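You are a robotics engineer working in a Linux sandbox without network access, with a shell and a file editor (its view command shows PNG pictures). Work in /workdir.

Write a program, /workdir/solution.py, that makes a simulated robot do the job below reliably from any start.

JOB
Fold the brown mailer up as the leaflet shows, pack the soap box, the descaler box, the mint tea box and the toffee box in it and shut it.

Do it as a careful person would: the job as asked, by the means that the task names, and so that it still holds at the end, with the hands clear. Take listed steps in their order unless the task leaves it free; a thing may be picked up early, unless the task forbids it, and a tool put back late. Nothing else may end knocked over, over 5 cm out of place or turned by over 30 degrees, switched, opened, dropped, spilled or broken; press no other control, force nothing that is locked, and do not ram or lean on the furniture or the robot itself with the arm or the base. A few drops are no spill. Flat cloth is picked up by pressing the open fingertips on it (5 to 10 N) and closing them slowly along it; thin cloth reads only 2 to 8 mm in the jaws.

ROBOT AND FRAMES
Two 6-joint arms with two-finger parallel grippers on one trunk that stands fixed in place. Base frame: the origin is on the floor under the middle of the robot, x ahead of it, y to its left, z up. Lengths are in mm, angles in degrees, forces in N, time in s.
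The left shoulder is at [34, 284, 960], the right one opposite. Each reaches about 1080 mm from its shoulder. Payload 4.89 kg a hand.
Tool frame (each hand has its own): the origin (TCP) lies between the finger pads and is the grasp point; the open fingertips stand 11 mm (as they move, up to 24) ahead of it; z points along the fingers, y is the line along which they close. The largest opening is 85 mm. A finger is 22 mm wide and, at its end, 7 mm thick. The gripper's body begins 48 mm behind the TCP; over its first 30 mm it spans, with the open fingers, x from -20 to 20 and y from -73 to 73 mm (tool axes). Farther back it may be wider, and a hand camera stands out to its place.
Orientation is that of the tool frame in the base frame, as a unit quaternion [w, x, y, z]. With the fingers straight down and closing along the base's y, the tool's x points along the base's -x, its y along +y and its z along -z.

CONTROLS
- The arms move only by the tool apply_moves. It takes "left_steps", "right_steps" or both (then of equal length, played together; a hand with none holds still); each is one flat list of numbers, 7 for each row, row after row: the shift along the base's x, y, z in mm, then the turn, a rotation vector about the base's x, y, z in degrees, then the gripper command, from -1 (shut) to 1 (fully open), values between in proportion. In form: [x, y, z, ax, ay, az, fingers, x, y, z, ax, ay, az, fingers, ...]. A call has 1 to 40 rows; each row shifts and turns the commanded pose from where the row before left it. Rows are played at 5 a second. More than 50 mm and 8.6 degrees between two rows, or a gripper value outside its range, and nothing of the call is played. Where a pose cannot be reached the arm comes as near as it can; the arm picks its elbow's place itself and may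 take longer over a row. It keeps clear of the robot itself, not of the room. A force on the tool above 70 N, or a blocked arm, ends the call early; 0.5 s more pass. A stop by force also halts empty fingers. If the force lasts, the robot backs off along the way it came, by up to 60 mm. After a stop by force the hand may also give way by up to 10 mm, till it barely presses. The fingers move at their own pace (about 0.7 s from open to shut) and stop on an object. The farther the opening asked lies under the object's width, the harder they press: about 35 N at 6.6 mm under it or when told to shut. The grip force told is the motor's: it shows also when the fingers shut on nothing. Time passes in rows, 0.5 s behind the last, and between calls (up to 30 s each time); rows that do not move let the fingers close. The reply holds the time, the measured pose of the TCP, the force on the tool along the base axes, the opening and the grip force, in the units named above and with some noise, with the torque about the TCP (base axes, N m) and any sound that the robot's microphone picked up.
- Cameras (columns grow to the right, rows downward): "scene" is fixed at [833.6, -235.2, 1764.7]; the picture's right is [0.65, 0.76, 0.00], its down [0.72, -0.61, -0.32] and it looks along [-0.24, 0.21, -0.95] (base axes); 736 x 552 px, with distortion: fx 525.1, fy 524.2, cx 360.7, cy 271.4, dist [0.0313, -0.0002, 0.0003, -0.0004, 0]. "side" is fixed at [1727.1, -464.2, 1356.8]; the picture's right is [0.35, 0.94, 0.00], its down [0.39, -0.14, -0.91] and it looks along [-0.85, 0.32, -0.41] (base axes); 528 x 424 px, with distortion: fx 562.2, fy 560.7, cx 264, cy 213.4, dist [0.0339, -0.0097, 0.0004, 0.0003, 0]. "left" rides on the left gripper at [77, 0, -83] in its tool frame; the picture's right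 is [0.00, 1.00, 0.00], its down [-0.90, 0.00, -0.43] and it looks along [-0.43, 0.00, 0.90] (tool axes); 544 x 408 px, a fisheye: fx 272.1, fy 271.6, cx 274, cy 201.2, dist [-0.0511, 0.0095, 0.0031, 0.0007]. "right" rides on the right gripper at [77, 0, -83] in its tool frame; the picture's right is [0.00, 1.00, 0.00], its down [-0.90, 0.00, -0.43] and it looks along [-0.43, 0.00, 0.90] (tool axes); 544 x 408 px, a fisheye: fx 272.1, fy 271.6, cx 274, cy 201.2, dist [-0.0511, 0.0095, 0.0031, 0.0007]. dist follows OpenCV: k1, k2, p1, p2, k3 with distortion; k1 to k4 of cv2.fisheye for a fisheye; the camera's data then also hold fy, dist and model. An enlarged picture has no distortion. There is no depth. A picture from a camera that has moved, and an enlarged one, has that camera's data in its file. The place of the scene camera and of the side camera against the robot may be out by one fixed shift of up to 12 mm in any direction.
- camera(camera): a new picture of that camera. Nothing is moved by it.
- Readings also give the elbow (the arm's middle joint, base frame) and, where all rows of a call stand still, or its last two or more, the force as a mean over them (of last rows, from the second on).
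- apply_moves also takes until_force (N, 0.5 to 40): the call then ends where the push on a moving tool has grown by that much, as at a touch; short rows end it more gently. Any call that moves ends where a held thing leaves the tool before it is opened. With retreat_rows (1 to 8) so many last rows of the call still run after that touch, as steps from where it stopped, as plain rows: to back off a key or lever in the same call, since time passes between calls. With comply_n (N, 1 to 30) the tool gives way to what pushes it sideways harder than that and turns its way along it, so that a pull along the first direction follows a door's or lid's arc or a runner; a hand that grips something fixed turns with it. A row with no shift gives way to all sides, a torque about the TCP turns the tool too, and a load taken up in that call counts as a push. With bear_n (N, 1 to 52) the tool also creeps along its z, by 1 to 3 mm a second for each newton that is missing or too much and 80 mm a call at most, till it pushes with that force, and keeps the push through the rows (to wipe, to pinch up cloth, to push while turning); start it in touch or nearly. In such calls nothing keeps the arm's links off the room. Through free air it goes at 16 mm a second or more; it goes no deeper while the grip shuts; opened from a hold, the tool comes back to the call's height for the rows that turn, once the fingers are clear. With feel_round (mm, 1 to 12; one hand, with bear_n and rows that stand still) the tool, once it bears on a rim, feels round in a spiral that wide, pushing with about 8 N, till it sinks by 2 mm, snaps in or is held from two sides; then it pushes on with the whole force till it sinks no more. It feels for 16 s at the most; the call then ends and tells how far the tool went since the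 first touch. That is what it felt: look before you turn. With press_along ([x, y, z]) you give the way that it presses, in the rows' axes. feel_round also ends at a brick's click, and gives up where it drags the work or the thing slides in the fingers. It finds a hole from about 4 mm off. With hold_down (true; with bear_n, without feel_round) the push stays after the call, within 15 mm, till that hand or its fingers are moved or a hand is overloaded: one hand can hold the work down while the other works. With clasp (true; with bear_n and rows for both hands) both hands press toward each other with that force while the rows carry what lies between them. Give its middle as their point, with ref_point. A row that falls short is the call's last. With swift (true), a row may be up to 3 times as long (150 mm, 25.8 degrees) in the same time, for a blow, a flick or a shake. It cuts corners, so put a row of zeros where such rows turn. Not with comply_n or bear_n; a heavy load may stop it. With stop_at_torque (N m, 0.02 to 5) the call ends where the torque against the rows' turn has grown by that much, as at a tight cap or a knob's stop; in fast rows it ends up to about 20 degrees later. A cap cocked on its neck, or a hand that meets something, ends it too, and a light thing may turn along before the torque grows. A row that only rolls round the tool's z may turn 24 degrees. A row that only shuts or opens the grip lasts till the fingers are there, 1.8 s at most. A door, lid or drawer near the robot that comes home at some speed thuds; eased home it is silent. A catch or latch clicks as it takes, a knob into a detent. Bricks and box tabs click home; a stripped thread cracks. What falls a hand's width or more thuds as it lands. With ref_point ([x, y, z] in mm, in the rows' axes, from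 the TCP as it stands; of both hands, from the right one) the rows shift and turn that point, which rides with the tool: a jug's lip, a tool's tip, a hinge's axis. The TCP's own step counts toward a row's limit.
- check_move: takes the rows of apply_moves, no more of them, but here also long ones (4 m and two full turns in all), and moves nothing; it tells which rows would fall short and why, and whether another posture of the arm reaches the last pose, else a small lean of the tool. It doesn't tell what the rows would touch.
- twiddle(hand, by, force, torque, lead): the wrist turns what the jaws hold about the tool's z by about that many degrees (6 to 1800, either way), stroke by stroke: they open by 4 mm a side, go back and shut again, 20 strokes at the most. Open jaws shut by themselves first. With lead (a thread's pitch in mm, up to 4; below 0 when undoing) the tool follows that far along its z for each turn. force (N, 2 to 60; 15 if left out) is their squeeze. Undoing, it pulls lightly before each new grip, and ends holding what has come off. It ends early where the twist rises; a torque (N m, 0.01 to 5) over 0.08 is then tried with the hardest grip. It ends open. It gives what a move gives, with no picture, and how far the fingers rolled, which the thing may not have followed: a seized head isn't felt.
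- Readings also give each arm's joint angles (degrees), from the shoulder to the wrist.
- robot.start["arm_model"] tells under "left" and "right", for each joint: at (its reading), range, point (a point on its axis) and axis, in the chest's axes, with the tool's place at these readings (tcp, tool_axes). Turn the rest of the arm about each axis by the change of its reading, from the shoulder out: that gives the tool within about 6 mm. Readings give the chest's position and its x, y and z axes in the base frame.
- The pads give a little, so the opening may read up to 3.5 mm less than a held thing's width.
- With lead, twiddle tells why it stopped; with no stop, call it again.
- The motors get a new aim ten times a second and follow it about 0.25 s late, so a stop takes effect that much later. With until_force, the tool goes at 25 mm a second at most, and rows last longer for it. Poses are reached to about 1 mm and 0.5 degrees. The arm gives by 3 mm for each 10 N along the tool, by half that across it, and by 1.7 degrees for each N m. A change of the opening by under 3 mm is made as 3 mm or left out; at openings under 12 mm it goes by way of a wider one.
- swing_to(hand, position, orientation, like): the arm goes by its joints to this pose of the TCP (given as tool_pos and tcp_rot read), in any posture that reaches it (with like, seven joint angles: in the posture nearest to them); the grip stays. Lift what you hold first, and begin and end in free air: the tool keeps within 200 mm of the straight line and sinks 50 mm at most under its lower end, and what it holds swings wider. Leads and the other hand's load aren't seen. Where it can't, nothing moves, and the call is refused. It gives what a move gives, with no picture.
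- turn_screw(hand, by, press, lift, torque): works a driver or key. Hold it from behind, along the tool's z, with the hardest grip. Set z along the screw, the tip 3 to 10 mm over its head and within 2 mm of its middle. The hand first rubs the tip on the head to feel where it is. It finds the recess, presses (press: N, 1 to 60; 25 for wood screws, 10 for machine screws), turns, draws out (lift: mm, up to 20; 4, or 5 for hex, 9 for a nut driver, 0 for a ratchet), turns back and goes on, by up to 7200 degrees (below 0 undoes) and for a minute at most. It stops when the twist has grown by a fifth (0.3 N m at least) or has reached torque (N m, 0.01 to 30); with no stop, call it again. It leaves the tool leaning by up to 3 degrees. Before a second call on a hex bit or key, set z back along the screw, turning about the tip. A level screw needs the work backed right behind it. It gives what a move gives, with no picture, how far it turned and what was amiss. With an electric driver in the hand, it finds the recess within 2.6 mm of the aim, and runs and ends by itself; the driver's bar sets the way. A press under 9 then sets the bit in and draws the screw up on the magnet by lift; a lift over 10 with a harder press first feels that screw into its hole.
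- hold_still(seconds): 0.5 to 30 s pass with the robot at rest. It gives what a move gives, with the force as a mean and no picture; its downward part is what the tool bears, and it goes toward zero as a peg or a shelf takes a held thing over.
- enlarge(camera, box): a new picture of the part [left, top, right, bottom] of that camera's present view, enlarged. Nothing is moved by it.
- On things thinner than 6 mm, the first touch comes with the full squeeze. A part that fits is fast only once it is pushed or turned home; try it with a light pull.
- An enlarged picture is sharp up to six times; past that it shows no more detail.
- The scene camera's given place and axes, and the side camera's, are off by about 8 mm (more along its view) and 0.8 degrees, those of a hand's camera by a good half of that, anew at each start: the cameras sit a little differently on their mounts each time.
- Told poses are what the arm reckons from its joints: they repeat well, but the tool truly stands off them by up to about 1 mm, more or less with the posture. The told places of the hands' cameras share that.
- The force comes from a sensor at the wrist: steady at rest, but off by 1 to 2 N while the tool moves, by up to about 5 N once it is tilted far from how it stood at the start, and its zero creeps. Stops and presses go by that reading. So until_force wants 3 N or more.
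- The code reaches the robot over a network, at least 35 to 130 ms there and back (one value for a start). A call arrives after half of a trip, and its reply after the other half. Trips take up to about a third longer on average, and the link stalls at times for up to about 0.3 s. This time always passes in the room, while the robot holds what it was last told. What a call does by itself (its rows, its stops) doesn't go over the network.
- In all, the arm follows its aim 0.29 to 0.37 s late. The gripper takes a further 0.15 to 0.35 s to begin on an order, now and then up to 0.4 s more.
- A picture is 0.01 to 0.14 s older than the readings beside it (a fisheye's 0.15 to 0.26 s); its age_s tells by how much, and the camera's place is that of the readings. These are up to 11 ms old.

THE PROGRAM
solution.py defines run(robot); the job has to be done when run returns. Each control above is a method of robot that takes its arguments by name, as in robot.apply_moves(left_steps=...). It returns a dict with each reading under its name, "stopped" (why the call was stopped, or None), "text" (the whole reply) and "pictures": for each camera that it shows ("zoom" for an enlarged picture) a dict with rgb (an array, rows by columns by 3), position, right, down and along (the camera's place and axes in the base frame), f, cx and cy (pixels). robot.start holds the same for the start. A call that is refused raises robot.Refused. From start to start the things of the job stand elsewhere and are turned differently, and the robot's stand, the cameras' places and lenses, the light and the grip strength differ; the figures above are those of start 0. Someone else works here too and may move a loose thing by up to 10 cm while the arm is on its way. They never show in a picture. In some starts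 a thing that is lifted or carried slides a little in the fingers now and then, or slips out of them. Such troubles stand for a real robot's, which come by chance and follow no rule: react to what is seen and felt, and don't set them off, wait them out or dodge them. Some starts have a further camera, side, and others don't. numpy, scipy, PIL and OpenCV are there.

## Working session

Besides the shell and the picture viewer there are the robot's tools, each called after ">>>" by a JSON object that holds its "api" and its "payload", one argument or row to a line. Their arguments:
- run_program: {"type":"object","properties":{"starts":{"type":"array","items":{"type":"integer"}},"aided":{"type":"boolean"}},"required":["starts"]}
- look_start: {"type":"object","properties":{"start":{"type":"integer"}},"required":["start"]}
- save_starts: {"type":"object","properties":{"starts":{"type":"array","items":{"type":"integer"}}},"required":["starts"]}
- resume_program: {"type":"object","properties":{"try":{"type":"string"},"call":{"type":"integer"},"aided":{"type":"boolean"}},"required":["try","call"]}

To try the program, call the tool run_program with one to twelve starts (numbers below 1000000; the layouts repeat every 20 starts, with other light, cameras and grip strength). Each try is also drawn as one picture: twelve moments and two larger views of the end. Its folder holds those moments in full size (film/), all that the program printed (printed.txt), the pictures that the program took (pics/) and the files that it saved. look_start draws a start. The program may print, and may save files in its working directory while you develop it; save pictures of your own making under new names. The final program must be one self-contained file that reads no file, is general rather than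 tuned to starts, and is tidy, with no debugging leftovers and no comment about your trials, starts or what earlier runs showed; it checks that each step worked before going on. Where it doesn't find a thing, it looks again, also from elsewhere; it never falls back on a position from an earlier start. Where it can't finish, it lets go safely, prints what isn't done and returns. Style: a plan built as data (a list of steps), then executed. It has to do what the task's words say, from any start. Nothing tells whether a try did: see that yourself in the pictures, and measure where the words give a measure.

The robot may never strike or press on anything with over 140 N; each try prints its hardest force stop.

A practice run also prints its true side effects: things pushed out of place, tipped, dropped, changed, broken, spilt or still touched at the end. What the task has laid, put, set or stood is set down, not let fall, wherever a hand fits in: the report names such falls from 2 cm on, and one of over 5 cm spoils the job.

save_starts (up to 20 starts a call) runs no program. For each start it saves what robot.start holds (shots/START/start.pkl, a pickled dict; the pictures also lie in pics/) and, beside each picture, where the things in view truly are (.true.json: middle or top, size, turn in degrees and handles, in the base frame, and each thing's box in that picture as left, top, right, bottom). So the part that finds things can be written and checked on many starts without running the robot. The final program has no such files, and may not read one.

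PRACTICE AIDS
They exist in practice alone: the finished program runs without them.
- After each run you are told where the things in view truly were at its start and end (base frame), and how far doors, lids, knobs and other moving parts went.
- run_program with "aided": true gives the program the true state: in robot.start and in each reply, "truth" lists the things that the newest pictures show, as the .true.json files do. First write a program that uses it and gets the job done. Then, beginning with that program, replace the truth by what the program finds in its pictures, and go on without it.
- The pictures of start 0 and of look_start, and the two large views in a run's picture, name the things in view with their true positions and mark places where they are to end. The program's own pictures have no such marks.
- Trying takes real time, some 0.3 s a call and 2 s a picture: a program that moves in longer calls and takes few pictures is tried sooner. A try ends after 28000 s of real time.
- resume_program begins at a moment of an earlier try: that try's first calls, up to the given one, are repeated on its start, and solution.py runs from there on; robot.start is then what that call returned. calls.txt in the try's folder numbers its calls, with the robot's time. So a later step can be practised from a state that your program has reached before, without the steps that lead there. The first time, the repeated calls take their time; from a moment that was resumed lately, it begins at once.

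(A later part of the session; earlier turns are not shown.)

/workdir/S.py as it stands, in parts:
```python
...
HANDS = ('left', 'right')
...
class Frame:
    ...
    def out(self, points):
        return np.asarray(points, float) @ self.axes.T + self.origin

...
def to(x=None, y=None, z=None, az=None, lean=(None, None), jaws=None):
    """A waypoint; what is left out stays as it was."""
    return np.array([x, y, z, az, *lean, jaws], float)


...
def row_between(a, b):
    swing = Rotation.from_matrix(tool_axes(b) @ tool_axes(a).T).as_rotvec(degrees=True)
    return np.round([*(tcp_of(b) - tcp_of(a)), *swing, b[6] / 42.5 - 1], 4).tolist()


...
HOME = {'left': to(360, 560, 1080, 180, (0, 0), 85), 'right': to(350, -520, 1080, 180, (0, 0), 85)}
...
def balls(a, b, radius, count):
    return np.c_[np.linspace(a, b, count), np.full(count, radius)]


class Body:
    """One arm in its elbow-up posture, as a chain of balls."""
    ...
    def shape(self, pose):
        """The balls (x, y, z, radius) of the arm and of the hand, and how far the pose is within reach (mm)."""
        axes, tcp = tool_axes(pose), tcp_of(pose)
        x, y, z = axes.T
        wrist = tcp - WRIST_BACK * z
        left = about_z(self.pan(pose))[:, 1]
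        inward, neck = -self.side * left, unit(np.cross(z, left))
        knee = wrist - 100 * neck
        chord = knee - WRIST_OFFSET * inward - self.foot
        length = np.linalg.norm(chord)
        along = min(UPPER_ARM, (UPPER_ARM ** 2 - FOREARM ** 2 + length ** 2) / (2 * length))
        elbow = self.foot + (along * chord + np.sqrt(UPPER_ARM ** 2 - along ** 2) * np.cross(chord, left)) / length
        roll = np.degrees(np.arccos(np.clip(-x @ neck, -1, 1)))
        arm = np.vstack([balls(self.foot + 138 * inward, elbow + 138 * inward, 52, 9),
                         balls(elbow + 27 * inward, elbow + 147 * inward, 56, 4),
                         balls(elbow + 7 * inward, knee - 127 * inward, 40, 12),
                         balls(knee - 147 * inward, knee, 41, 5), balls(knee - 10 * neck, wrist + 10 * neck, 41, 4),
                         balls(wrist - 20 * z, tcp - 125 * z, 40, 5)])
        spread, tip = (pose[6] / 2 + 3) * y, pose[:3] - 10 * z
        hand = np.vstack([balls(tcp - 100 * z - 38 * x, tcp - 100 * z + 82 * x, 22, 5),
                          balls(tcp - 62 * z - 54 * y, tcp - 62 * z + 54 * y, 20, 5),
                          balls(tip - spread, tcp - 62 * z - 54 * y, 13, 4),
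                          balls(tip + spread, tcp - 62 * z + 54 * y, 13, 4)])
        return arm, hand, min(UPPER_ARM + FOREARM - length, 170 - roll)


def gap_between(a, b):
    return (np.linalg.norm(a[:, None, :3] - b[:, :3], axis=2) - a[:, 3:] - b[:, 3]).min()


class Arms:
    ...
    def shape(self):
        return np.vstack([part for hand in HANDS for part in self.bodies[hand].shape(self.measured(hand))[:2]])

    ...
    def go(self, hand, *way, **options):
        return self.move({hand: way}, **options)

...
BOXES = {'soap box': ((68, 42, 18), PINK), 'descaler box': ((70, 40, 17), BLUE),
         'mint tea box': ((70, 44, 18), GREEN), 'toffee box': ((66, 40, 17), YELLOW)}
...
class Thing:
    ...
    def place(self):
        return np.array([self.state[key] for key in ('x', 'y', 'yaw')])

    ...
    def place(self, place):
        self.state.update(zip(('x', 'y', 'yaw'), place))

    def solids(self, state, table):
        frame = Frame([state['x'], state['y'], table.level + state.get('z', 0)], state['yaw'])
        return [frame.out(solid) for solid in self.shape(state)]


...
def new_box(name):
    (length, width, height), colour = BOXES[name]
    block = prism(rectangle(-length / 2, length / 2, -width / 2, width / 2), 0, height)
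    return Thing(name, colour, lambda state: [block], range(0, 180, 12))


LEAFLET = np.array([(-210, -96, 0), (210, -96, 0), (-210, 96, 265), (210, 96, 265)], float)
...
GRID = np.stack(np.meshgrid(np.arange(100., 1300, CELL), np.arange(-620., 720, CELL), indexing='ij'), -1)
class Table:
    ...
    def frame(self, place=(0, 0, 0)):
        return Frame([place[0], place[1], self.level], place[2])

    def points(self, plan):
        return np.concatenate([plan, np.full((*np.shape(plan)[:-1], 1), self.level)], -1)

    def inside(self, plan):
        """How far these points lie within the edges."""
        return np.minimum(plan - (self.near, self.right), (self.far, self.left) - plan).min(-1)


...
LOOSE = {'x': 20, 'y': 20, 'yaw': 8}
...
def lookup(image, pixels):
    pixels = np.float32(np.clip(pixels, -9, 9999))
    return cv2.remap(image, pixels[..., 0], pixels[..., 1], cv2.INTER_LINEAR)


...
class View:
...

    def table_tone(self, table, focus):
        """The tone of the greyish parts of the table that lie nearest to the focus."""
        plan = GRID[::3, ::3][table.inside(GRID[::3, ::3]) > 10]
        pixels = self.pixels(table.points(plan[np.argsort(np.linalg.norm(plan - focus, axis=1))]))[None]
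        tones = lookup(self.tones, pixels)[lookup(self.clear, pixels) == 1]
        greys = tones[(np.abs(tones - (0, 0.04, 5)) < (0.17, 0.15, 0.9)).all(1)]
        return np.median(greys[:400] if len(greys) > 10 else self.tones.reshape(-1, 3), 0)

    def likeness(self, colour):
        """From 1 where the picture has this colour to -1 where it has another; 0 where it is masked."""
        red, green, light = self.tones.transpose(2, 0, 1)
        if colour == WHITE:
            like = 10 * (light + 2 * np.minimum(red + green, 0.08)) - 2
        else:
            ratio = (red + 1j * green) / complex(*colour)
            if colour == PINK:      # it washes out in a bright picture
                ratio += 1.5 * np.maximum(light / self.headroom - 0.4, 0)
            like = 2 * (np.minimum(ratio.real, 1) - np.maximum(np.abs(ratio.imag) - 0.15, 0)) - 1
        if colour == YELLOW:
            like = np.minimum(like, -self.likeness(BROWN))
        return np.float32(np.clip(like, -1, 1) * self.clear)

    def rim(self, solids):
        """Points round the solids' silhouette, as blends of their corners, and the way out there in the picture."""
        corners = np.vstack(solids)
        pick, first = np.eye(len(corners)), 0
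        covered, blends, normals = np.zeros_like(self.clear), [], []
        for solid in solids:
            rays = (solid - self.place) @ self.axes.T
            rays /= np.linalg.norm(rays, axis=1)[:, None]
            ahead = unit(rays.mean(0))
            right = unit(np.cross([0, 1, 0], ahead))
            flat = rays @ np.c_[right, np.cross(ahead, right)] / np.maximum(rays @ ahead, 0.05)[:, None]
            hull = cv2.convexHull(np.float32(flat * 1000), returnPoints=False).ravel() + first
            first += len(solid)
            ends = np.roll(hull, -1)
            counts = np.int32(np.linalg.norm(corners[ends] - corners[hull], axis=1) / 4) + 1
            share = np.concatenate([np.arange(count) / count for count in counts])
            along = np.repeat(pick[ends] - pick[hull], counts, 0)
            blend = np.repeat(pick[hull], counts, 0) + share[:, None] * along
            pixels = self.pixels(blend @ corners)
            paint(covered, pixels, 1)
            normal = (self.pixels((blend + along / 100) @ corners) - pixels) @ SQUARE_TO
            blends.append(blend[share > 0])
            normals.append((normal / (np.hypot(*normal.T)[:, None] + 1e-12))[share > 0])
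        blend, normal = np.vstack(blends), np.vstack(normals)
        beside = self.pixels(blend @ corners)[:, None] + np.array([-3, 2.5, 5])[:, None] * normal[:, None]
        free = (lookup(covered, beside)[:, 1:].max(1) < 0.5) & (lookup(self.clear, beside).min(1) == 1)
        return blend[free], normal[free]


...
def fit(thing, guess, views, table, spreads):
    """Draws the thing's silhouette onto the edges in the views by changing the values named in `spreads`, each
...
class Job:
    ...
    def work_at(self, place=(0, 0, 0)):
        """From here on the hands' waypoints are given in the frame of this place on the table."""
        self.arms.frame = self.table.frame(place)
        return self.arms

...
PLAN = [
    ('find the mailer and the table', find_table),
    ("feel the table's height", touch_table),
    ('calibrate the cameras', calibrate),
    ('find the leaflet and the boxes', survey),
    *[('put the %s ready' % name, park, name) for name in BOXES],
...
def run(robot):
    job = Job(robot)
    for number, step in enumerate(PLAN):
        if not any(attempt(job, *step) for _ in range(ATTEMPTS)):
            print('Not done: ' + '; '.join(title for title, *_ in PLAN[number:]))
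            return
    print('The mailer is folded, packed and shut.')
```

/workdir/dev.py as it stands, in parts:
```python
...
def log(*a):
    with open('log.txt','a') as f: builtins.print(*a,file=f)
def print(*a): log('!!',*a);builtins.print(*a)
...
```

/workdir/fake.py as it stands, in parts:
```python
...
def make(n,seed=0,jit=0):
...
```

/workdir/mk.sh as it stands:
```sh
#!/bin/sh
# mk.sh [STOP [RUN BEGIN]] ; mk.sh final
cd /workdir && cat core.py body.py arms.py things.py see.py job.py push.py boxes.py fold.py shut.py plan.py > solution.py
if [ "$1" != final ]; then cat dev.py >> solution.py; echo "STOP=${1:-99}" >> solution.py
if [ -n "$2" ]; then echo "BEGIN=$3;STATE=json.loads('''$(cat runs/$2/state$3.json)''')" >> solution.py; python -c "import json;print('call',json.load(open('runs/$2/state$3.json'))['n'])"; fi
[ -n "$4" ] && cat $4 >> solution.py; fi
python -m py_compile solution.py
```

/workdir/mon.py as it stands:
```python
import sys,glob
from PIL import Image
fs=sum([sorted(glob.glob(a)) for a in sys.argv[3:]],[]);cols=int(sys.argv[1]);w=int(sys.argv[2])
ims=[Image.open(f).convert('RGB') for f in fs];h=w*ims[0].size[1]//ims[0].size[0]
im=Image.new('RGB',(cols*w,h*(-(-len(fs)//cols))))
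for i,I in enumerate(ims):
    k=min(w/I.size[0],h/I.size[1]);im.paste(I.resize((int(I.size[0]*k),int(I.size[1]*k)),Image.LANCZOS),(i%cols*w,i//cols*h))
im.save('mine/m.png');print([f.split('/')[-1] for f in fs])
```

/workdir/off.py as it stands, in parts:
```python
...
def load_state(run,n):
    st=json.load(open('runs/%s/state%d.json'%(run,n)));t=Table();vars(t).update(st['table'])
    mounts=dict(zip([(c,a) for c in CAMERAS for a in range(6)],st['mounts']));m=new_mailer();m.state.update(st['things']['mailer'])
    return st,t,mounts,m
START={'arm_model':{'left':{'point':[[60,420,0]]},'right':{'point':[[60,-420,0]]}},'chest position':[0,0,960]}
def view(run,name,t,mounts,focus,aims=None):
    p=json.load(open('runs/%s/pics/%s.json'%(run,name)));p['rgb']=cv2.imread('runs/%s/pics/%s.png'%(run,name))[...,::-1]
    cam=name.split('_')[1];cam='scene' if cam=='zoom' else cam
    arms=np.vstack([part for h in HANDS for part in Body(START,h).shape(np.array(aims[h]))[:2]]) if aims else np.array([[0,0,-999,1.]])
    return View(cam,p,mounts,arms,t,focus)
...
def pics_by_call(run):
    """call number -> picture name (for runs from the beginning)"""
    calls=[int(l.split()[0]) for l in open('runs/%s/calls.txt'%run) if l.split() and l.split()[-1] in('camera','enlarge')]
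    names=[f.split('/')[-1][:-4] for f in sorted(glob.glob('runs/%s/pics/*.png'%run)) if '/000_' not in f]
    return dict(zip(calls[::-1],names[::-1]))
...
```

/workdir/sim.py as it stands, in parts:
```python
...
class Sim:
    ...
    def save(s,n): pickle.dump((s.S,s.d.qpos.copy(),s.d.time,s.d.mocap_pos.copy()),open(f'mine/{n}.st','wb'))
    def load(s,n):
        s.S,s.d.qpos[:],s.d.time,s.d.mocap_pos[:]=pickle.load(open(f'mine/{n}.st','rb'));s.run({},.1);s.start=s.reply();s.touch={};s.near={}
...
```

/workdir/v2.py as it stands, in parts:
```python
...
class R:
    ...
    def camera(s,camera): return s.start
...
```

View /workdir/mine/m.png

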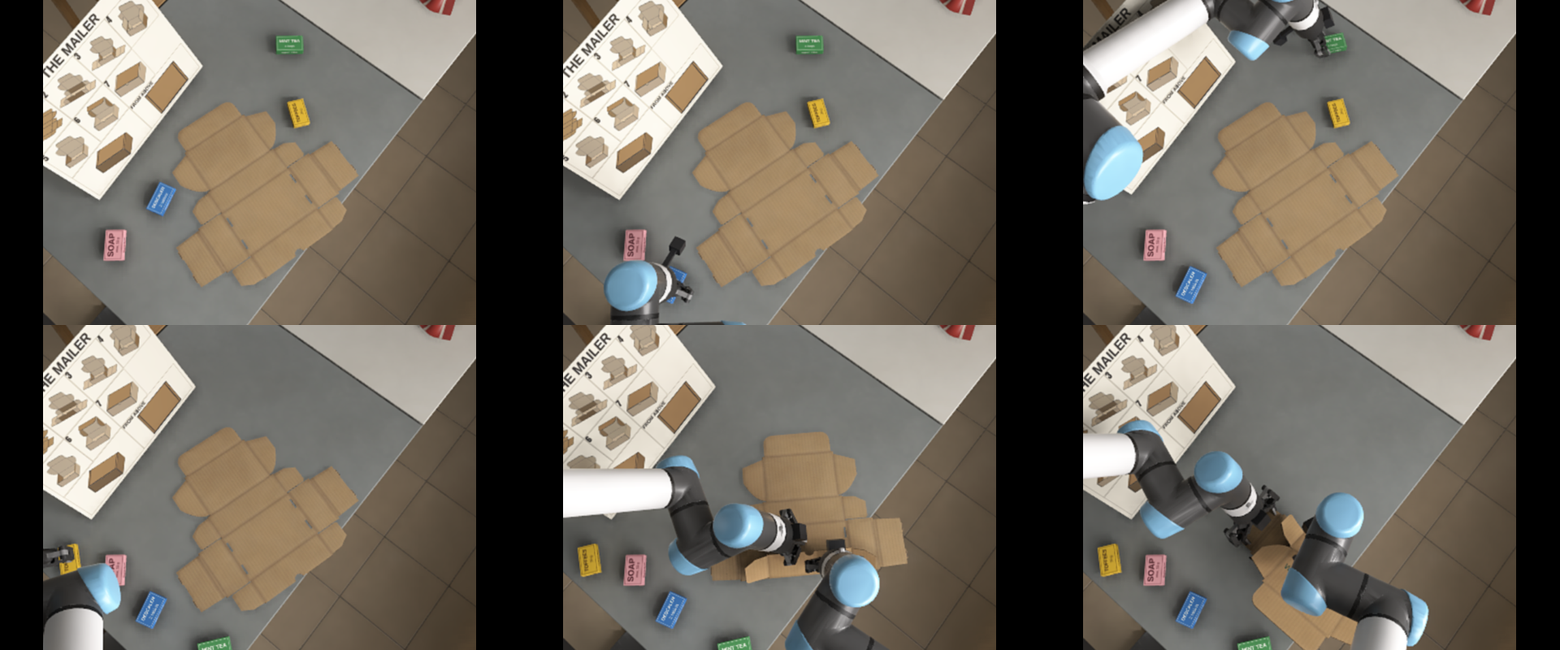

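```bash
cd /workdir && sed -n '39,53p' runs/031_start38/calls.txt | awk '{printf "%s:%s ",$1,$2}'; echo; cat > rp.py <<'E'
from fake import *
def from_state(run,i):
    n=int(run.split('start')[1])%20;j=make(n);S=json.load(open('runs/%s/state%d.json'%(run,i)));vars(j.table).update(S['table'])
    for th in(j.mailer,j.leaflet,*j.boxes.values()): th.state.update(S['things'][th.name])
    for h in HANDS: j.arms.aim[h]=np.array(S['aim'][h])
    a=j.arms;c=j.table.frame(j.leaflet.place).out(LEAFLET);a.obstacles=np.vstack([balls(*e,3,22) for e in np.linspace(c[:2],c[2:],17)]);p0=a.play;j.work_at()
    def play(paths,**o):
        for h,path in paths.items():
            oth=np.vstack(a.bodies[HANDS[h=='left']].shape(a.aim[HANDS[h=='left']])[:2]);L=[];O=[]
            for p in path:
                sh=np.vstack(a.bodies[h].shape(p)[:2]);D=lambda B:np.linalg.norm(sh[:,None,:3]-B[:,:3],axis=2)-sh[:,3:]-B[:,3]
                d=D(a.obstacles);L.append((round(d.min()),int(d.min(1).argmin())));d=D(oth);O.append((round(d.min()),int(d.min(1).argmin()),int(d.min(0).argmin())))
            print(h[0],len(path),np.round(path[-1]).astype(int),'leaf',min(L),'arm',min(O),O[0])
        return p0(paths,**o)
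    a.play=play;return j
if __name__=='__main__':
    j=from_state(sys.argv[1],int(sys.argv[2]))
    for t,f,*x in PLAN[int(sys.argv[2]):int(sys.argv[3])]: f(j,*x)
E
python rp.py 031_start38 6 7; for s in 21 24; do python rp.py 031_start$s 7 8 | head -1; python -c "
import json,numpy as np;print({k:np.round(v).tolist() for k,v in json.load(open('runs/031_start$s/state7.json'))['aim'].items()})"; done; python mon.py 2 640 runs/031_start21/film/11* runs/031_start24/film/11*
```

```text
39:75.8 40:84.9 41:91.0 42:92.1 43:92.2 44:94.6 45:96.9 46:98.3 47:104.1 48:106.5 49:108.1 50:109.7 51:110.9 52:112.0 53:112.1 
r 37 [ 350 -520 1080  180    0    0   85] leaf (232, 49) arm (232, 30, 12) (243, 44, 0)
l 26 [989 183 835 143 -16  12  70] leaf (57, 25) arm (235, 12, 12) (235, 12, 12)
l 6 [1014  165  750  143  -16   12   70] leaf (29, 25) arm (441, 2, 5) (441, 2, 5)
l 1 [1015  163  744  143  -16   12   36] leaf (29, 25) arm (446, 2, 4) (446, 2, 4)
l 3 [1015  163  779  143  -16   12   36] leaf (34, 13) arm (445, 2, 4) (446, 2, 4)
l 25 [ 370 -132  756  143  -16   12   36] leaf (50, 25) arm (177, 44, 0) (439, 3, 5)
l 1 [ 370 -132  742  143  -16   12   36] leaf (219, 25) arm (182, 33, 1) (182, 33, 1)
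l 1 [ 368 -131  748  143  -16   12   68] leaf (219, 25) arm (182, 33, 1) (182, 33, 1)
l 4 [ 360 -125  776  143  -16   12   68] leaf (222, 25) arm (180, 33, 2) (181, 33, 1)
l 2 [ 344 -112  832  143  -16   12   68] leaf (244, 25) arm (160, 44, 0) (169, 44, 0)
r 17 [800 167 836 248  -6 -14  85] leaf (84, 53) arm (22, 48, 0) (22, 48, 0)
{'left': [360.0, 560.0, 1080.0, 180.0, -0.0, -0.0, 85.0], 'right': [250.0, 227.0, 834.0, 229.0, -13.0, -15.0, 68.0]}
r 26 [ 350 -520 1080  180    0    0   85] leaf (160, 53) arm (20, 43, 2) (32, 32, 3)
{'left': [360.0, 560.0, 1080.0, 180.0, -0.0, -0.0, 85.0], 'right': [299.0, 254.0, 841.0, 196.0, -14.0, -4.0, 85.0]}
['11_139s.png', '11_132s.png']
```

```bash
cd /workdir && python - <<'E'
from PIL import Image
im=Image.open('runs/031_start21/film.png');print(im.size);w,h=im.size
im.crop((0,int(h*0.58),w,h)).resize((1300,int(1300*h*0.42/w))).save('mine/m.png')
E
```

```text
(1280, 1000)
```

View /workdir/mine/m.png

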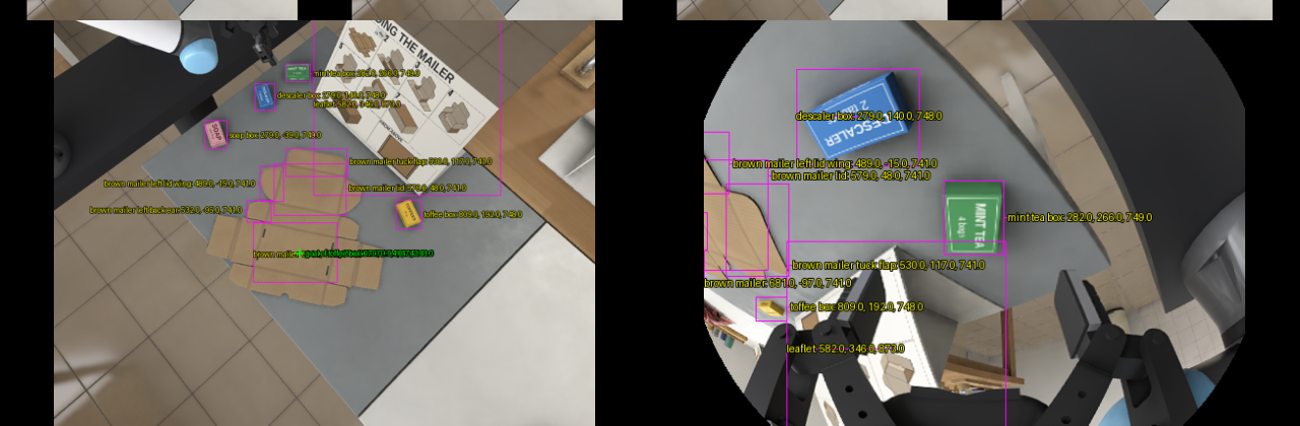

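```bash
cd /workdir && grep -m2 SHORT runs/031_start24/log.txt; cat > x1.py <<'E'
def EXTRA(job):
    a=job.work_at();rng=np.random.default_rng(0);out=[]
    a.go('right',to(330,150))
    r=a.robot.check_move(right_steps=[-80,80,60,0,0,0,1,-20,0,0,0,0,0,1,100,-80,0,0,0,0,1]);log(r['text'][:900])
    log(a.reading['left_joint angles'],a.reading['left_elbow'],a.reading['right_joint angles'],a.reading['right_elbow'])
    while len(out)<260:
        p=to(rng.uniform(190,420),rng.uniform(120,340),rng.uniform(745,960),rng.uniform(100,400),rng.normal(size=2)*11,85)
        arm,hand,mg=a.bodies['right'].shape(p);oth=np.vstack(a.bodies['left'].shape(a.aim['left'])[:2]);g=gap_between(np.vstack([arm,hand]),oth)
        if mg<10 or not -10<g<70: continue
        path=np.linspace(a.aim['right'],p,4);t=a.robot._r.check_move(right_steps=[x for u,v in zip(path,path[1:]) for x in row_between(u,v)])['text']
        out.append([list(p),t[:400]])
    json.dump(out,open('cm.json','w'))
E
./mk.sh 7 031_start24 7 x1.py
```

```text
  SHORT 66 right hand out of reach, approached as far as the arm can: row 1 (row 1: the arm would meet the other arm; short by 28.0 mm and 0.0 degrees)
  SHORT 69 right hand out of reach, approached as far as the arm can: row 1 (row 1: the arm would meet the other arm; short by 13.0 mm and 0.0 degrees)
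call 65
```

>>> {"api": "resume_program", "payload": {
  "try": "031_start24",
  "call": 65
}}

```text
start 24: the program ran to its end; ended at 134 s after 264 calls; force stops 0; side effects: none; picture: runs/033_start24/film.png
truly, at the start (base frame, mm): brown mailer middle [694.0, -76.0, 741.0], turned 14.0 degrees; soap box middle [371.0, -41.0, 749.0], turned -128.0 degrees; brown mailer inside top [693.0, -72.0, 743.0], turned 14.0 degrees; descaler box middle [467.0, 12.0, 748.0], turned -18.0 degrees; mint tea box middle [889.0, 85.0, 749.0], turned -74.0 degrees; toffee box middle [986.0, 129.0, 748.0], turned -45.0 degrees; brown mailer left front ear middle [598.0, -191.0, 741.0], turned to -0.0 degrees (shut 90.0, open 0.0); brown mailer left outer wall middle [569.0, -107.0, 741.0], turned to -0.0 degrees (shut 90.0, open 0.0); brown mailer front wall middle [716.0, -162.0, 741.0], turned to 0.0 degrees (shut 90.0, open 0.0); brown mailer left wall top middle [536.0, -115.0, 741.0], turned to 0.0 degrees (shut 90.0, open 0.0); brown mailer left inner wall middle [504.0, -123.0, 741.0], turned to 0.0 degrees (shut 90.0, open 0.0); leaflet middle [645.0, 394.0, 873.0], turned -2.0 degrees; brown mailer tuck flap middle [631.0, 178.0, 741.0], turned to -0.0 degrees (shut 90.0, open 0.0); brown mailer left back ear middle [555.0, -19.0, 741.0], turned to 0.0 degrees (shut 90.0, open 0.0); brown mailer left lid wing middle [545.0, 71.0, 741.0], turned to 0.0 degrees (shut 90.0, open 0.0); brown mailer lid middle [652.0, 96.0, 741.0], turned to -0.0 degrees (shut 90.0, open 0.0)
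truly, at the end (base frame, mm): brown mailer middle [694.0, -76.0, 741.0], turned 14.0 degrees; soap box middle [319.0, 60.0, 749.0], turned -88.0 degrees; brown mailer inside top [693.0, -72.0, 743.0], turned 14.0 degrees; descaler box middle [401.0, 160.0, 748.0], turned -18.0 degrees; mint tea box middle [321.0, 261.0, 749.0], turned -74.0 degrees; toffee box middle [986.0, 129.0, 748.0], turned -45.0 degrees; brown mailer left lid wing middle [545.0, 71.0, 741.0], turned to 0.0 degrees (shut 90.0, open 0.0); brown mailer left back ear middle [555.0, -19.0, 741.0], turned to 0.0 degrees (shut 90.0, open 0.0); brown mailer tuck flap middle [631.0, 178.0, 741.0], turned to -0.0 degrees (shut 90.0, open 0.0); brown mailer left inner wall middle [504.0, -123.0, 741.0], turned to 0.0 degrees (shut 90.0, open 0.0); brown mailer lid middle [652.0, 96.0, 741.0], turned to -0.0 degrees (shut 90.0, open 0.0); brown mailer left wall top middle [536.0, -115.0, 741.0], turned to 0.0 degrees (shut 90.0, open 0.0); brown mailer left outer wall middle [569.0, -107.0, 741.0], turned to -0.0 degrees (shut 90.0, open 0.0); brown mailer back wall middle [673.0, 11.0, 741.0], turned to -0.0 degrees (shut 90.0, open 0.0); leaflet middle [645.0, 394.0, 873.0], turned -2.0 degrees; brown mailer right lid wing middle [758.0, 124.0, 741.0], turned to 0.0 degrees (shut 90.0, open 0.0)
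truly, parts that move: brown mailer left front ear turns from 90 (shut) to 0 (open) degrees: -0 at the start, -0 to -0 on the way, -0 at the end; brown mailer left outer wall turns from 90 (shut) to 0 (open) degrees: -0 at the start, -0 to -0 on the way, -0 at the end; brown mailer front wall turns from 90 (shut) to 0 (open) degrees: 0 at the start, 0 to 0 on the way, 0 at the end; brown mailer left wall top turns from 90 (shut) to 0 (open) degrees: 0 at the start, 0 to 0 on the way, 0 at the end; brown mailer left inner wall turns from 90 (shut) to 0 (open) degrees: 0 at the start, 0 to 0 on the way, 0 at the end; brown mailer tuck flap turns from 90 (shut) to 0 (open) degrees: -0 at the start, -0 to -0 on the way, -0 at the end; brown mailer left back ear turns from 90 (shut) to 0 (open) degrees: 0 at the start, 0 to 0 on the way, 0 at the end; brown mailer left lid wing turns from 90 (shut) to 0 (open) degrees: 0 at the start, 0 to 0 on the way, 0 at the end
The mailer is folded, packed and shut.
```

```bash
cd /workdir; cat runs/032*/log.txt | cut -c1-700
```

```text
cat: 'runs/032*/log.txt': No such file or directory
```

```bash
cd /workdir && cat runs/033*/log.txt | cut -c1-600; python - <<'E'
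from off import *
import collections
D=json.load(open('runs/033_start24/cm.json'));B={h:Body(START,h) for h in HANDS};oth=np.vstack(B['left'].shape(HOME['left'])[:2])
print(collections.Counter(re.sub(r'[-\d.]+','#',t)[:110] for _,t in D).most_common(5))
R=[]
for p,t in D:
    sh=np.vstack(B['right'].shape(np.array(p))[:2]);d=np.linalg.norm(sh[:,None,:3]-oth[:,:3],axis=2)-sh[:,3:]-oth[:,3]
    R.append((round(d.min()),int(d.min(1).argmin()),int(d.min(0).argmin()),'other arm' in t))
print('refused',sorted([r[:3] for r in R if r[3]])[-22:]);print('ok',sorted([r[:3] for r in R if not r[3]])[:22])
E
```

```text
99 extra  #67 t116
right hand would fall short: row 1, 2, 3 (row 1: the arm would meet the other arm; short by 37.0 mm and 0.0 degrees; another posture of the arm reaches the last pose)
[-48.8, -26.4, 0.0, 117.6, 91.2, 89.9, -48.8] [-58.9, 273.2, 1341.1] [56.2, 27.1, 0.0, 107.1, 146.0, 99.3, 38.8] [162.0, -254.9, 1338.1]
!! The mailer is folded, packed and shut.
END #69 t117
[('every row is in reach', 134), ('right hand would fall short: row # (row #: the arm would meet the other arm; short by # mm and # degrees; no c', 81), ('right hand would fall short: row #, # (row #: the arm would meet the other arm; short by # mm and # degrees; n', 33), ("right hand would fall short: row # (row #: the arm would meet the robot's body; short by # mm and # degrees; n", 5), ('right hand would fall short: row # (row #: the arm would meet the other arm; short by # mm and # degrees; anot', 4)]
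refused [(23, 48, 0), (23, 53, 0), (24, 34, 1), (24, 36, 0), (26, 32, 1), (26, 43, 0), (27, 39, 1), (27, 43, 0), (28, 39, 0), (28, 43, 1), (28, 43, 2), (28, 44, 0), (29, 48, 0), (30, 33, 3), (30, 43, 0), (30, 43, 1), (31, 48, 0), (32, 43, 0), (37, 43, 1), (41, 48, 0), (42, 34, 44), (48, 44, 1)]
ok [(8, 33, 2), (10, 34, 3), (11, 34, 3), (11, 34, 4), (15, 43, 2), (18, 34, 2), (20, 33, 3), (21, 33, 5), (22, 32, 4), (22, 43, 2), (23, 30, 3), (24, 33, 4), (26, 43, 0), (27, 33, 2), (28, 43, 1), (29, 43, 0), (30, 37, 0), (31, 33, 1), (31, 43, 2), (33, 33, 4), (33, 34, 4), (33, 43, 2)]
```

```bash
cd /workdir && cat > ed.py <<'E'
def sub(f,a,b,n=1):
    s=open(f).read();assert s.count(a)==n,(f,a,s.count(a));open(f,'w').write(s.replace(a,b))
def between(f,a,b,new):
    s=open(f).read();i=s.index(a);j=s.index(b,i) if b else len(s);open(f,'w').write(s[:i]+new+s[j:])
E
python - <<'E'
from ed import *
between('see.py','    def table_tone','    def likeness','''    def table_tone(self, table, focus):
        """The tone of the table near the focus: of all that is greyish there, that which is least brown."""
        plan = GRID[::3, ::3][table.inside(GRID[::3, ::3]) > 10]
        pixels = self.pixels(table.points(plan[np.argsort(np.linalg.norm(plan - focus, axis=1))]))[None]
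        tones = lookup(self.tones, pixels)[lookup(self.clear, pixels) == 1]
        greys = tones[(np.abs(tones - (0, 0.02, 4.9)) < (0.2, 0.2, 1)).all(1)]
        if len(greys) < 10:
            return np.median(self.tones, (0, 1))
        warmth = greys[:, :2].sum(1)
        return np.median(greys[warmth < np.percentile(warmth, 20) + 0.18][:400], 0)

''')
sub('see.py','''        free = (lookup(covered, beside)[:, 1:].max(1) < 0.5) & (lookup(self.clear, beside).min(1) == 1)
''','''        free = ((lookup(covered, beside) > 0.5) == (True, False, False)).all(1) & (lookup(self.clear, beside) == 1).all(1)
''')
sub('see.py',"np.array([-3, 2.5, 5])","np.array([-5, 2.5, 5])")
sub('body.py',"elbow + 138 * inward, 52, 9)","elbow + 138 * inward, np.maximum(np.linspace(86, 36, 9), 52), 9)")
E
./mk.sh final; cp solution.py S.py; cat > c1.py <<'E'
from off import *
import os
np.set_printoptions(precision=2,suppress=True)
def looks(runs):
    """(run, thing, views, table, mounts) for each logged fit of a box by a hand camera, at its true place"""
    for R in runs:
        if not os.path.exists('runs/%s/state4.json'%R): continue
        st,t,mo,m=load_state(R,4);P=pics_by_call(R);done=set()
        for l in open('runs/%s/log.txt'%R):
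            g=re.match(r' +#(\d+) (soap b|descal|mint t|toffee) ([rls]) (\d+)/(\d+) \((.*?)\) err\((.*?)\)( z=.*/(.*))?$',l.rstrip())
            if not g or (g[1],g[2]) in done or int(g[5])<30: continue
            done.add((g[1],g[2]));b=new_box([k for k in BOXES if k.startswith(g[2])][0]);p,e=[np.array(g[i].split(),float) for i in(6,7)]
            b.place=p-e*(np.abs(e).max()>8);b.state['z']=round(float(g[9] or 0)/3)*3
            yield R,int(g[1]),b,view(R,P[int(g[1])],t,mo,b.place[:2]),t,mo
if __name__=='__main__':
    D={k:[] for k in BOXES}
    for R,c,b,v,t,mo in looks([d[5:] for d in sorted(glob.glob('runs/0[23][019]_*')) if d>'runs/029']):
        val,mt,tot=fit(b,{**mo,**b.state},[v],t,LOOSE);b.state.update(val);so=b.solids(b.state,t);bl,n=v.rim(so)
        if not len(bl): continue
        T=lookup(v.tones,(v.pixels(bl@so[0])-2.5*n)[None])[0];z=T[:,0]+1j*T[:,1];q=z/complex(*b.colour)
        D[b.name].append((mt/tot,R[4:],c,v.camera[0],np.percentile(q.real,[10,50]),np.percentile(np.degrees(np.angle(q)),[10,90]).round(),np.percentile(T[:,2]/v.headroom,[90])))
    for k,L in D.items():
        print(k,len(L))
        for x in sorted(L,key=lambda x:x[0])[:5]: print('  %.2f'%x[0],*x[1:])
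E
python c1.py
```

```text
soap box 31
  0.85 start24 29 r [0.24 0.36] [-8.  2.] [1.01]
  0.95 start13 306 r [0.38 0.53] [-11.   2.] [0.71]
  0.98 start13 39 r [0.33 0.43] [-12.   2.] [0.94]
  1.00 start0 26 s [0.88 0.96] [0. 2.] [0.65]
  1.00 start0 307 r [0.64 0.78] [-5.  3.] [0.76]
descaler box 31
  0.82 start38 354 r [0.41 0.92] [-1. 17.] [-0.86]
  0.83 start0 340 r [0.45 0.88] [ 2. 12.] [-1.]
  0.85 start27 404 r [0.58 0.95] [ 1. 10.] [-0.78]
  0.98 start24 42 r [0.78 0.98] [-5.  4.] [0.14]
  1.00 start0 26 s [0.95 1.15] [-2.  3.] [0.09]
mint tea box 40
  0.86 start38 53 l [0.59 0.78] [-3.  2.] [0.23]
  0.88 start27 67 r [0.69 1.04] [1. 3.] [-0.04]
  0.95 start38 357 r [0.64 0.84] [-8.  2.] [0.19]
  0.97 start27 407 r [0.71 0.84] [1. 4.] [0.01]
  0.97 start27 57 r [0.67 1.  ] [-0.  2.] [-0.12]
toffee box 40
  0.59 start26 90 r [0.37 0.72] [-6. -1.] [0.4]
  0.60 start26 99 r [0.35 0.7 ] [-6. -1.] [0.4]
  0.62 start26 108 r [0.35 0.72] [-5. -1.] [0.38]
  0.63 start26 81 r [0.39 0.7 ] [-6. -1.] [0.45]
  0.92 start30 410 r [0.82 0.97] [-9. -1.] [-0.63]
```

```bash
cd /workdir && cat mk.sh && wc -l core.py body.py arms.py things.py see.py job.py push.py boxes.py fold.py shut.py plan.py dev.py && cat core.py body.py arms.py
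```

```text
#!/bin/sh
# mk.sh [STOP [RUN BEGIN]] ; mk.sh final
cd /workdir && cat core.py body.py arms.py things.py see.py job.py push.py boxes.py fold.py shut.py plan.py > solution.py
if [ "$1" != final ]; then cat dev.py >> solution.py; echo "STOP=${1:-99}" >> solution.py
if [ -n "$2" ]; then echo "BEGIN=$3;STATE=json.loads('''$(cat runs/$2/state$3.json)''')" >> solution.py; python -c "import json;print('call',json.load(open('runs/$2/state$3.json'))['n'])"; fi
[ -n "$4" ] && cat $4 >> solution.py; fi
python -m py_compile solution.py
  104 core.py
   57 body.py
  135 arms.py
  126 things.py
  252 see.py
  104 job.py
  112 push.py
  189 boxes.py
  208 fold.py
   74 shut.py
   65 plan.py
   68 dev.py
 1494 total
import re

import numpy as np
import cv2
from scipy.spatial.transform import Rotation

HANDS = ('left', 'right')


def sin(a):
    return np.sin(np.radians(a))


def cos(a):
    return np.cos(np.radians(a))


def unit(v):
    v = np.asarray(v, float)
    return v / np.linalg.norm(v)


def wrap(a, span=360):
    return (a + span / 2) % span - span / 2


def turn(vector):
    """Rotation matrix of a rotation vector in degrees."""
    return cv2.Rodrigues(np.radians(np.asarray(vector, float)))[0]


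def about_z(a):
    return np.array([[cos(a), -sin(a), 0], [sin(a), cos(a), 0], [0, 0, 1]])


class Failed(Exception):
    """A step did not do what it should."""


class Frame:
    """A level frame: its origin in the base frame and its turn about z."""

    def __init__(self, origin=(0, 0, 0), yaw=0):
        self.origin, self.yaw = np.array(origin, float), float(yaw)
        self.axes = about_z(yaw)

    def out(self, points):
        return np.asarray(points, float) @ self.axes.T + self.origin

    def into(self, points):
        return (np.asarray(points, float) - self.origin) @ self.axes

    def pose_out(self, p):
        return np.r_[self.out(p[:3]), p[3] + self.yaw, self.axes[:2, :2] @ p[4:6], p[6]]

    def pose_into(self, p):
        return np.r_[self.into(p[:3]), p[3] - self.yaw, p[4:6] @ self.axes[:2, :2], p[6]]


# A hand's pose is seven numbers: the point midway between the fingertips' ends, the azimuth of the
# hand camera, the lean of the hand away from upright (a level vector, in degrees) and the opening.

def to(x=None, y=None, z=None, az=None, lean=(None, None), jaws=None):
    """A waypoint; what is left out stays as it was."""
    return np.array([x, y, z, az, *lean, jaws], float)


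def finger_reach(opening):
    """How far the fingertips stand ahead of the TCP."""
    return np.sqrt(57.5 ** 2 - (opening / 2 - 5.6) ** 2) - 33.1


def tool_axes(pose):
    return turn([-pose[5], pose[4], 0]) @ about_z(pose[3]) @ np.diag([1., -1., -1.])


def tcp_of(pose):
    return pose[:3] - tool_axes(pose)[:, 2] * finger_reach(pose[6])


def pose_of(tip, axes, like):
    """The pose with these tool axes that has the opening of `like` and the azimuth nearest to its."""
    level = np.hypot(*axes[:2, 2]) + 1e-12
    lean = -axes[:2, 2] / level * np.degrees(np.arctan2(level, -axes[2, 2]))
    camera = turn([lean[1], -lean[0], 0]) @ axes[:, 0]
    return np.r_[tip, like[3] + wrap(np.degrees(np.arctan2(camera[1], camera[0])) - like[3]), lean, like[6]]


def swung(pose, pivot, vector):
    return pose_of(pivot + turn(vector) @ (pose[:3] - pivot), turn(vector) @ tool_axes(pose), pose)


def backed(pose, distance, jaws=None):
    """The pose drawn back along its fingers."""
    return np.r_[pose[:3] - distance * tool_axes(pose)[:, 2], pose[3:6], pose[6] if jaws is None else jaws]


def raised(pose, height):
    return pose + (0, 0, height, 0, 0, 0, 0)


def row_between(a, b):
    swing = Rotation.from_matrix(tool_axes(b) @ tool_axes(a).T).as_rotvec(degrees=True)
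    return np.round([*(tcp_of(b) - tcp_of(a)), *swing, b[6] / 42.5 - 1], 4).tolist()


# ---------------------------------------------------------------- the shape of the arms

UPPER_ARM, FOREARM, WRIST_OFFSET, WRIST_BACK = 425, 392, 134, 242
TRUNK_FRONT, SHOULDER_ROOM = 125, 260
HOME = {'left': to(360, 560, 1080, 180, (0, 0), 85), 'right': to(350, -520, 1080, 180, (0, 0), 85)}
HUB = 640, 40, 1070     # a point high over the table that both hands reach


def balls(a, b, radius, count):
    return np.c_[np.linspace(a, b, count), np.full(count, radius)]


class Body:
    """One arm in its elbow-up posture, as a chain of balls."""

    def __init__(self, start, hand):
        self.foot = np.array(start['arm_model'][hand]['point'][0]) + start['chest position']
        self.side = np.sign(self.foot[1])

    def pan(self, pose):
        span = tcp_of(pose) - WRIST_BACK * tool_axes(pose)[:, 2] - self.foot
        return np.degrees(np.arctan2(span[1], span[0]) + self.side * np.arcsin(min(1, WRIST_OFFSET / np.hypot(*span[:2]))))

    def unwound(self, pose):
        """The same pose with its azimuth in the one turn through which the wrist rolls."""
        return np.r_[pose[:3], self.pan(pose) + (pose[3] - self.pan(pose)) % 360, pose[4:]]

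    def shape(self, pose):
        """The balls (x, y, z, radius) of the arm and of the hand, and how far the pose is within reach (mm)."""
        axes, tcp = tool_axes(pose), tcp_of(pose)
        x, y, z = axes.T
        wrist = tcp - WRIST_BACK * z
        left = about_z(self.pan(pose))[:, 1]
        inward, neck = -self.side * left, unit(np.cross(z, left))
        knee = wrist - 100 * neck
        chord = knee - WRIST_OFFSET * inward - self.foot
        length = np.linalg.norm(chord)
        along = min(UPPER_ARM, (UPPER_ARM ** 2 - FOREARM ** 2 + length ** 2) / (2 * length))
        elbow = self.foot + (along * chord + np.sqrt(UPPER_ARM ** 2 - along ** 2) * np.cross(chord, left)) / length
        roll = np.degrees(np.arccos(np.clip(-x @ neck, -1, 1)))
        arm = np.vstack([balls(self.foot + 138 * inward, elbow + 138 * inward, np.maximum(np.linspace(86, 36, 9), 52), 9),
                         balls(elbow + 27 * inward, elbow + 147 * inward, 56, 4),
                         balls(elbow + 7 * inward, knee - 127 * inward, 40, 12),
                         balls(knee - 147 * inward, knee, 41, 5), balls(knee - 10 * neck, wrist + 10 * neck, 41, 4),
                         balls(wrist - 20 * z, tcp - 125 * z, 40, 5)])
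        spread, tip = (pose[6] / 2 + 3) * y, pose[:3] - 10 * z
        hand = np.vstack([balls(tcp - 100 * z - 38 * x, tcp - 100 * z + 82 * x, 22, 5),
                          balls(tcp - 62 * z - 54 * y, tcp - 62 * z + 54 * y, 20, 5),
                          balls(tip - spread, tcp - 62 * z - 54 * y, 13, 4),
                          balls(tip + spread, tcp - 62 * z + 54 * y, 13, 4)])
        return arm, hand, min(UPPER_ARM + FOREARM - length, 170 - roll)


def gap_between(a, b):
    return (np.linalg.norm(a[:, None, :3] - b[:, :3], axis=2) - a[:, 3:] - b[:, 3]).min()


class Arms:
    """Moves the hands through waypoints given in a frame of the caller's choice."""

    def __init__(self, robot):
        self.robot, self.reading = robot, robot.start
        self.bodies = {hand: Body(robot.start, hand) for hand in HANDS}
        self.frame, self.obstacles, self.aim = Frame(), np.zeros((1, 4)), {}
        for hand in HANDS:
            self.aim[hand] = to(az=180, jaws=min(self.opening(hand), 85))
            self.aim[hand] = self.measured(hand)

    def measured(self, hand):
        w, x, y, z = self.reading[hand + '_tcp_rot']
        axes, aim = Rotation.from_quat([x, y, z, w]).as_matrix(), self.aim[hand]
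        return pose_of(self.reading[hand + '_tool_pos'] + axes[:, 2] * finger_reach(aim[6]), axes, aim)

    def pose(self, hand):
        return self.frame.pose_into(self.aim[hand])

    def tip(self, hand):
        return self.frame.into(self.measured(hand)[:3])

    def force(self, hand):
        return np.array(self.reading[hand + '_force']) @ self.frame.axes

    def opening(self, hand):
        return self.reading[hand + '_gripper_width']

    def shape(self):
        return np.vstack([part for hand in HANDS for part in self.bodies[hand].shape(self.measured(hand))[:2]])

    def room(self, poses, others=None):
        """By how many mm these poses are in reach and well clear of the obstacles and of the robot itself."""
        shapes, margins = {}, []
        for hand, pose in {**(others or self.aim), **poses}.items():
            arm, fingers, reach = self.bodies[hand].shape(pose)
            shapes[hand], ends = np.vstack([arm, fingers]), np.vstack([arm[-5:], fingers])
            if hand in poses:
                margins += [reach - 6, gap_between(shapes[hand], self.obstacles) - 15,
                            (ends[:, 0] - ends[:, 3]).min() - TRUNK_FRONT,
                            np.linalg.norm(arm[-5, :2] - self.bodies[hand].foot[:2]) - SHOULDER_ROOM]
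        return min(*margins, gap_between(*shapes.values()) - 20)

    def route(self, ways, pace=45, starts=None):
        """The hands' poses, row by row, that lead through their waypoints side by side."""
        paths = {hand: [(starts or self.aim)[hand]] for hand in ways}
        for i in range(max(map(len, ways.values()))):
            ends, count = {}, 1
            for hand, way in ways.items():
                a, wish = paths[hand][-1], way[i] if i < len(way) else to()
                b = ends[hand] = self.frame.pose_out(np.where(np.isnan(wish), self.frame.pose_into(a), wish))
                swing = np.hypot(b[3] - a[3], np.linalg.norm(b[4:6] - a[4:6]))
                count = max(count, np.linalg.norm(tcp_of(b) - tcp_of(a)) / pace, swing / 7)
            for hand, path in paths.items():
                path += list(np.linspace(path[-1], ends[hand], int(np.ceil(count)) + 1)[1:])
        return {hand: path[1:] for hand, path in paths.items()}

    def free(self, hand, *way):
        """Whether the hand has room from the first of these poses through the rest, with the other hand at home."""
        def fits(poses):
            return all(self.room({hand: pose}, HOME) >= 0 for pose in poses)
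        ends = [self.frame.pose_out(pose) for pose in way]
        return fits(ends) and fits(self.route({hand: way}, starts={hand: ends[0]})[hand])

    def call(self, control, **arguments):
        self.reading = getattr(self.robot, control)(**arguments)
        return self.reading

    def move(self, ways, pace=45, rest=0, **options):
        """Plays the hands' waypoints and `rest` more rows. Returns False if the robot stopped at a touch."""
        paths = self.route(ways, pace)
        least = min(self.room({hand: self.aim[hand] for hand in ways}) - 2, -15)
        if any(self.room(dict(zip(paths, row))) < least for row in zip(*paths.values())):
            raise Failed('there is no room for the arms')
        return self.play({hand: path + path[-1:] * rest for hand, path in paths.items()}, **options)

    def play(self, paths, **options):
        done, total = 0, min(map(len, paths.values()))
        while done < total:
            parts = {hand: [self.aim[hand]] + path[done:done + 40] for hand, path in paths.items()}
            steps = {hand + '_steps': [number for a, b in zip(part, part[1:]) for number in row_between(a, b)]
                     for hand, part in parts.items()}
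            stopped = self.call('apply_moves', **steps, **options)['stopped']
            row = re.search(r'row (\d+)', stopped or '')
            played = min(int(row[1]) if row else 40, total - done)
            for hand, part in parts.items():
                self.aim[hand] = part[played]
                if stopped or 'bear_n' in options or np.linalg.norm(self.force(hand)) < 2:
                    self.aim[hand] = self.measured(hand)
            if 'out of reach' in self.reading['text']:
                self.aim.update({hand: self.measured(hand) for hand in parts})
                raise Failed('a hand could not reach its place')
            if stopped and 'left the tool' in stopped:
                self.move({hand: [self.frame.pose_into(part[played])] for hand, part in parts.items()})
            elif stopped and 'until_force' in options and 'limit' not in stopped:
                return False
            elif stopped:
                raise Failed('the arm was stopped: %s' % stopped)
            done += played
        return True

    def go(self, hand, *way, **options):
        return self.move({hand: way}, **options)

    def travel(self, poses, height=130):
        """Takes the hands to their poses, crossing at this height or more, by the first way that has room."""
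        def way(hand, detour):
            now, pose = self.pose(hand), poses[hand]
            start, end = raised(now, max(height - now[2], 0)), raised(pose, max(height - pose[2], 0))
            top, hub = max(start[2], end[2]), self.frame.into(HUB)
            return [start, *([], [to(z=top), raised(end, top - end[2])], [to(*hub, end[3], (0, 0))])[detour], end, pose]

        def room(ways):
            paths = self.route(ways)
            return min(0, *[self.room(dict(zip(paths, row))) for row in zip(*paths.values())])
        self.move(max(({hand: way(hand, detour) for hand in poses} for detour in (1, 0, 2)), key=room))

    def shift(self, hand, x=0, y=0, z=0, **options):
        return self.go(hand, to(*self.pose(hand)[:3] + (x, y, z)), **options)

    def jaws(self, hand, opening):
        """Opens or shuts the fingers with the hand at rest."""
        pose = self.pose(hand)
        self.go(hand, backed(pose, finger_reach(pose[6]) - finger_reach(opening), opening))

    def feel(self, hand, depth, force=3, pace=3):
        """Lowers the hand until it touches something and gives the fingertips' height there."""
        if self.shift(hand, z=-depth, pace=pace, until_force=force):
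            raise Failed('the %s hand felt nothing under it' % hand)
        return self.tip(hand)[2]

    def bear(self, hand, force):
        self.go(hand, to(), rest=5, bear_n=force, press_along=[0, 0, -1], hold_down=True)
```

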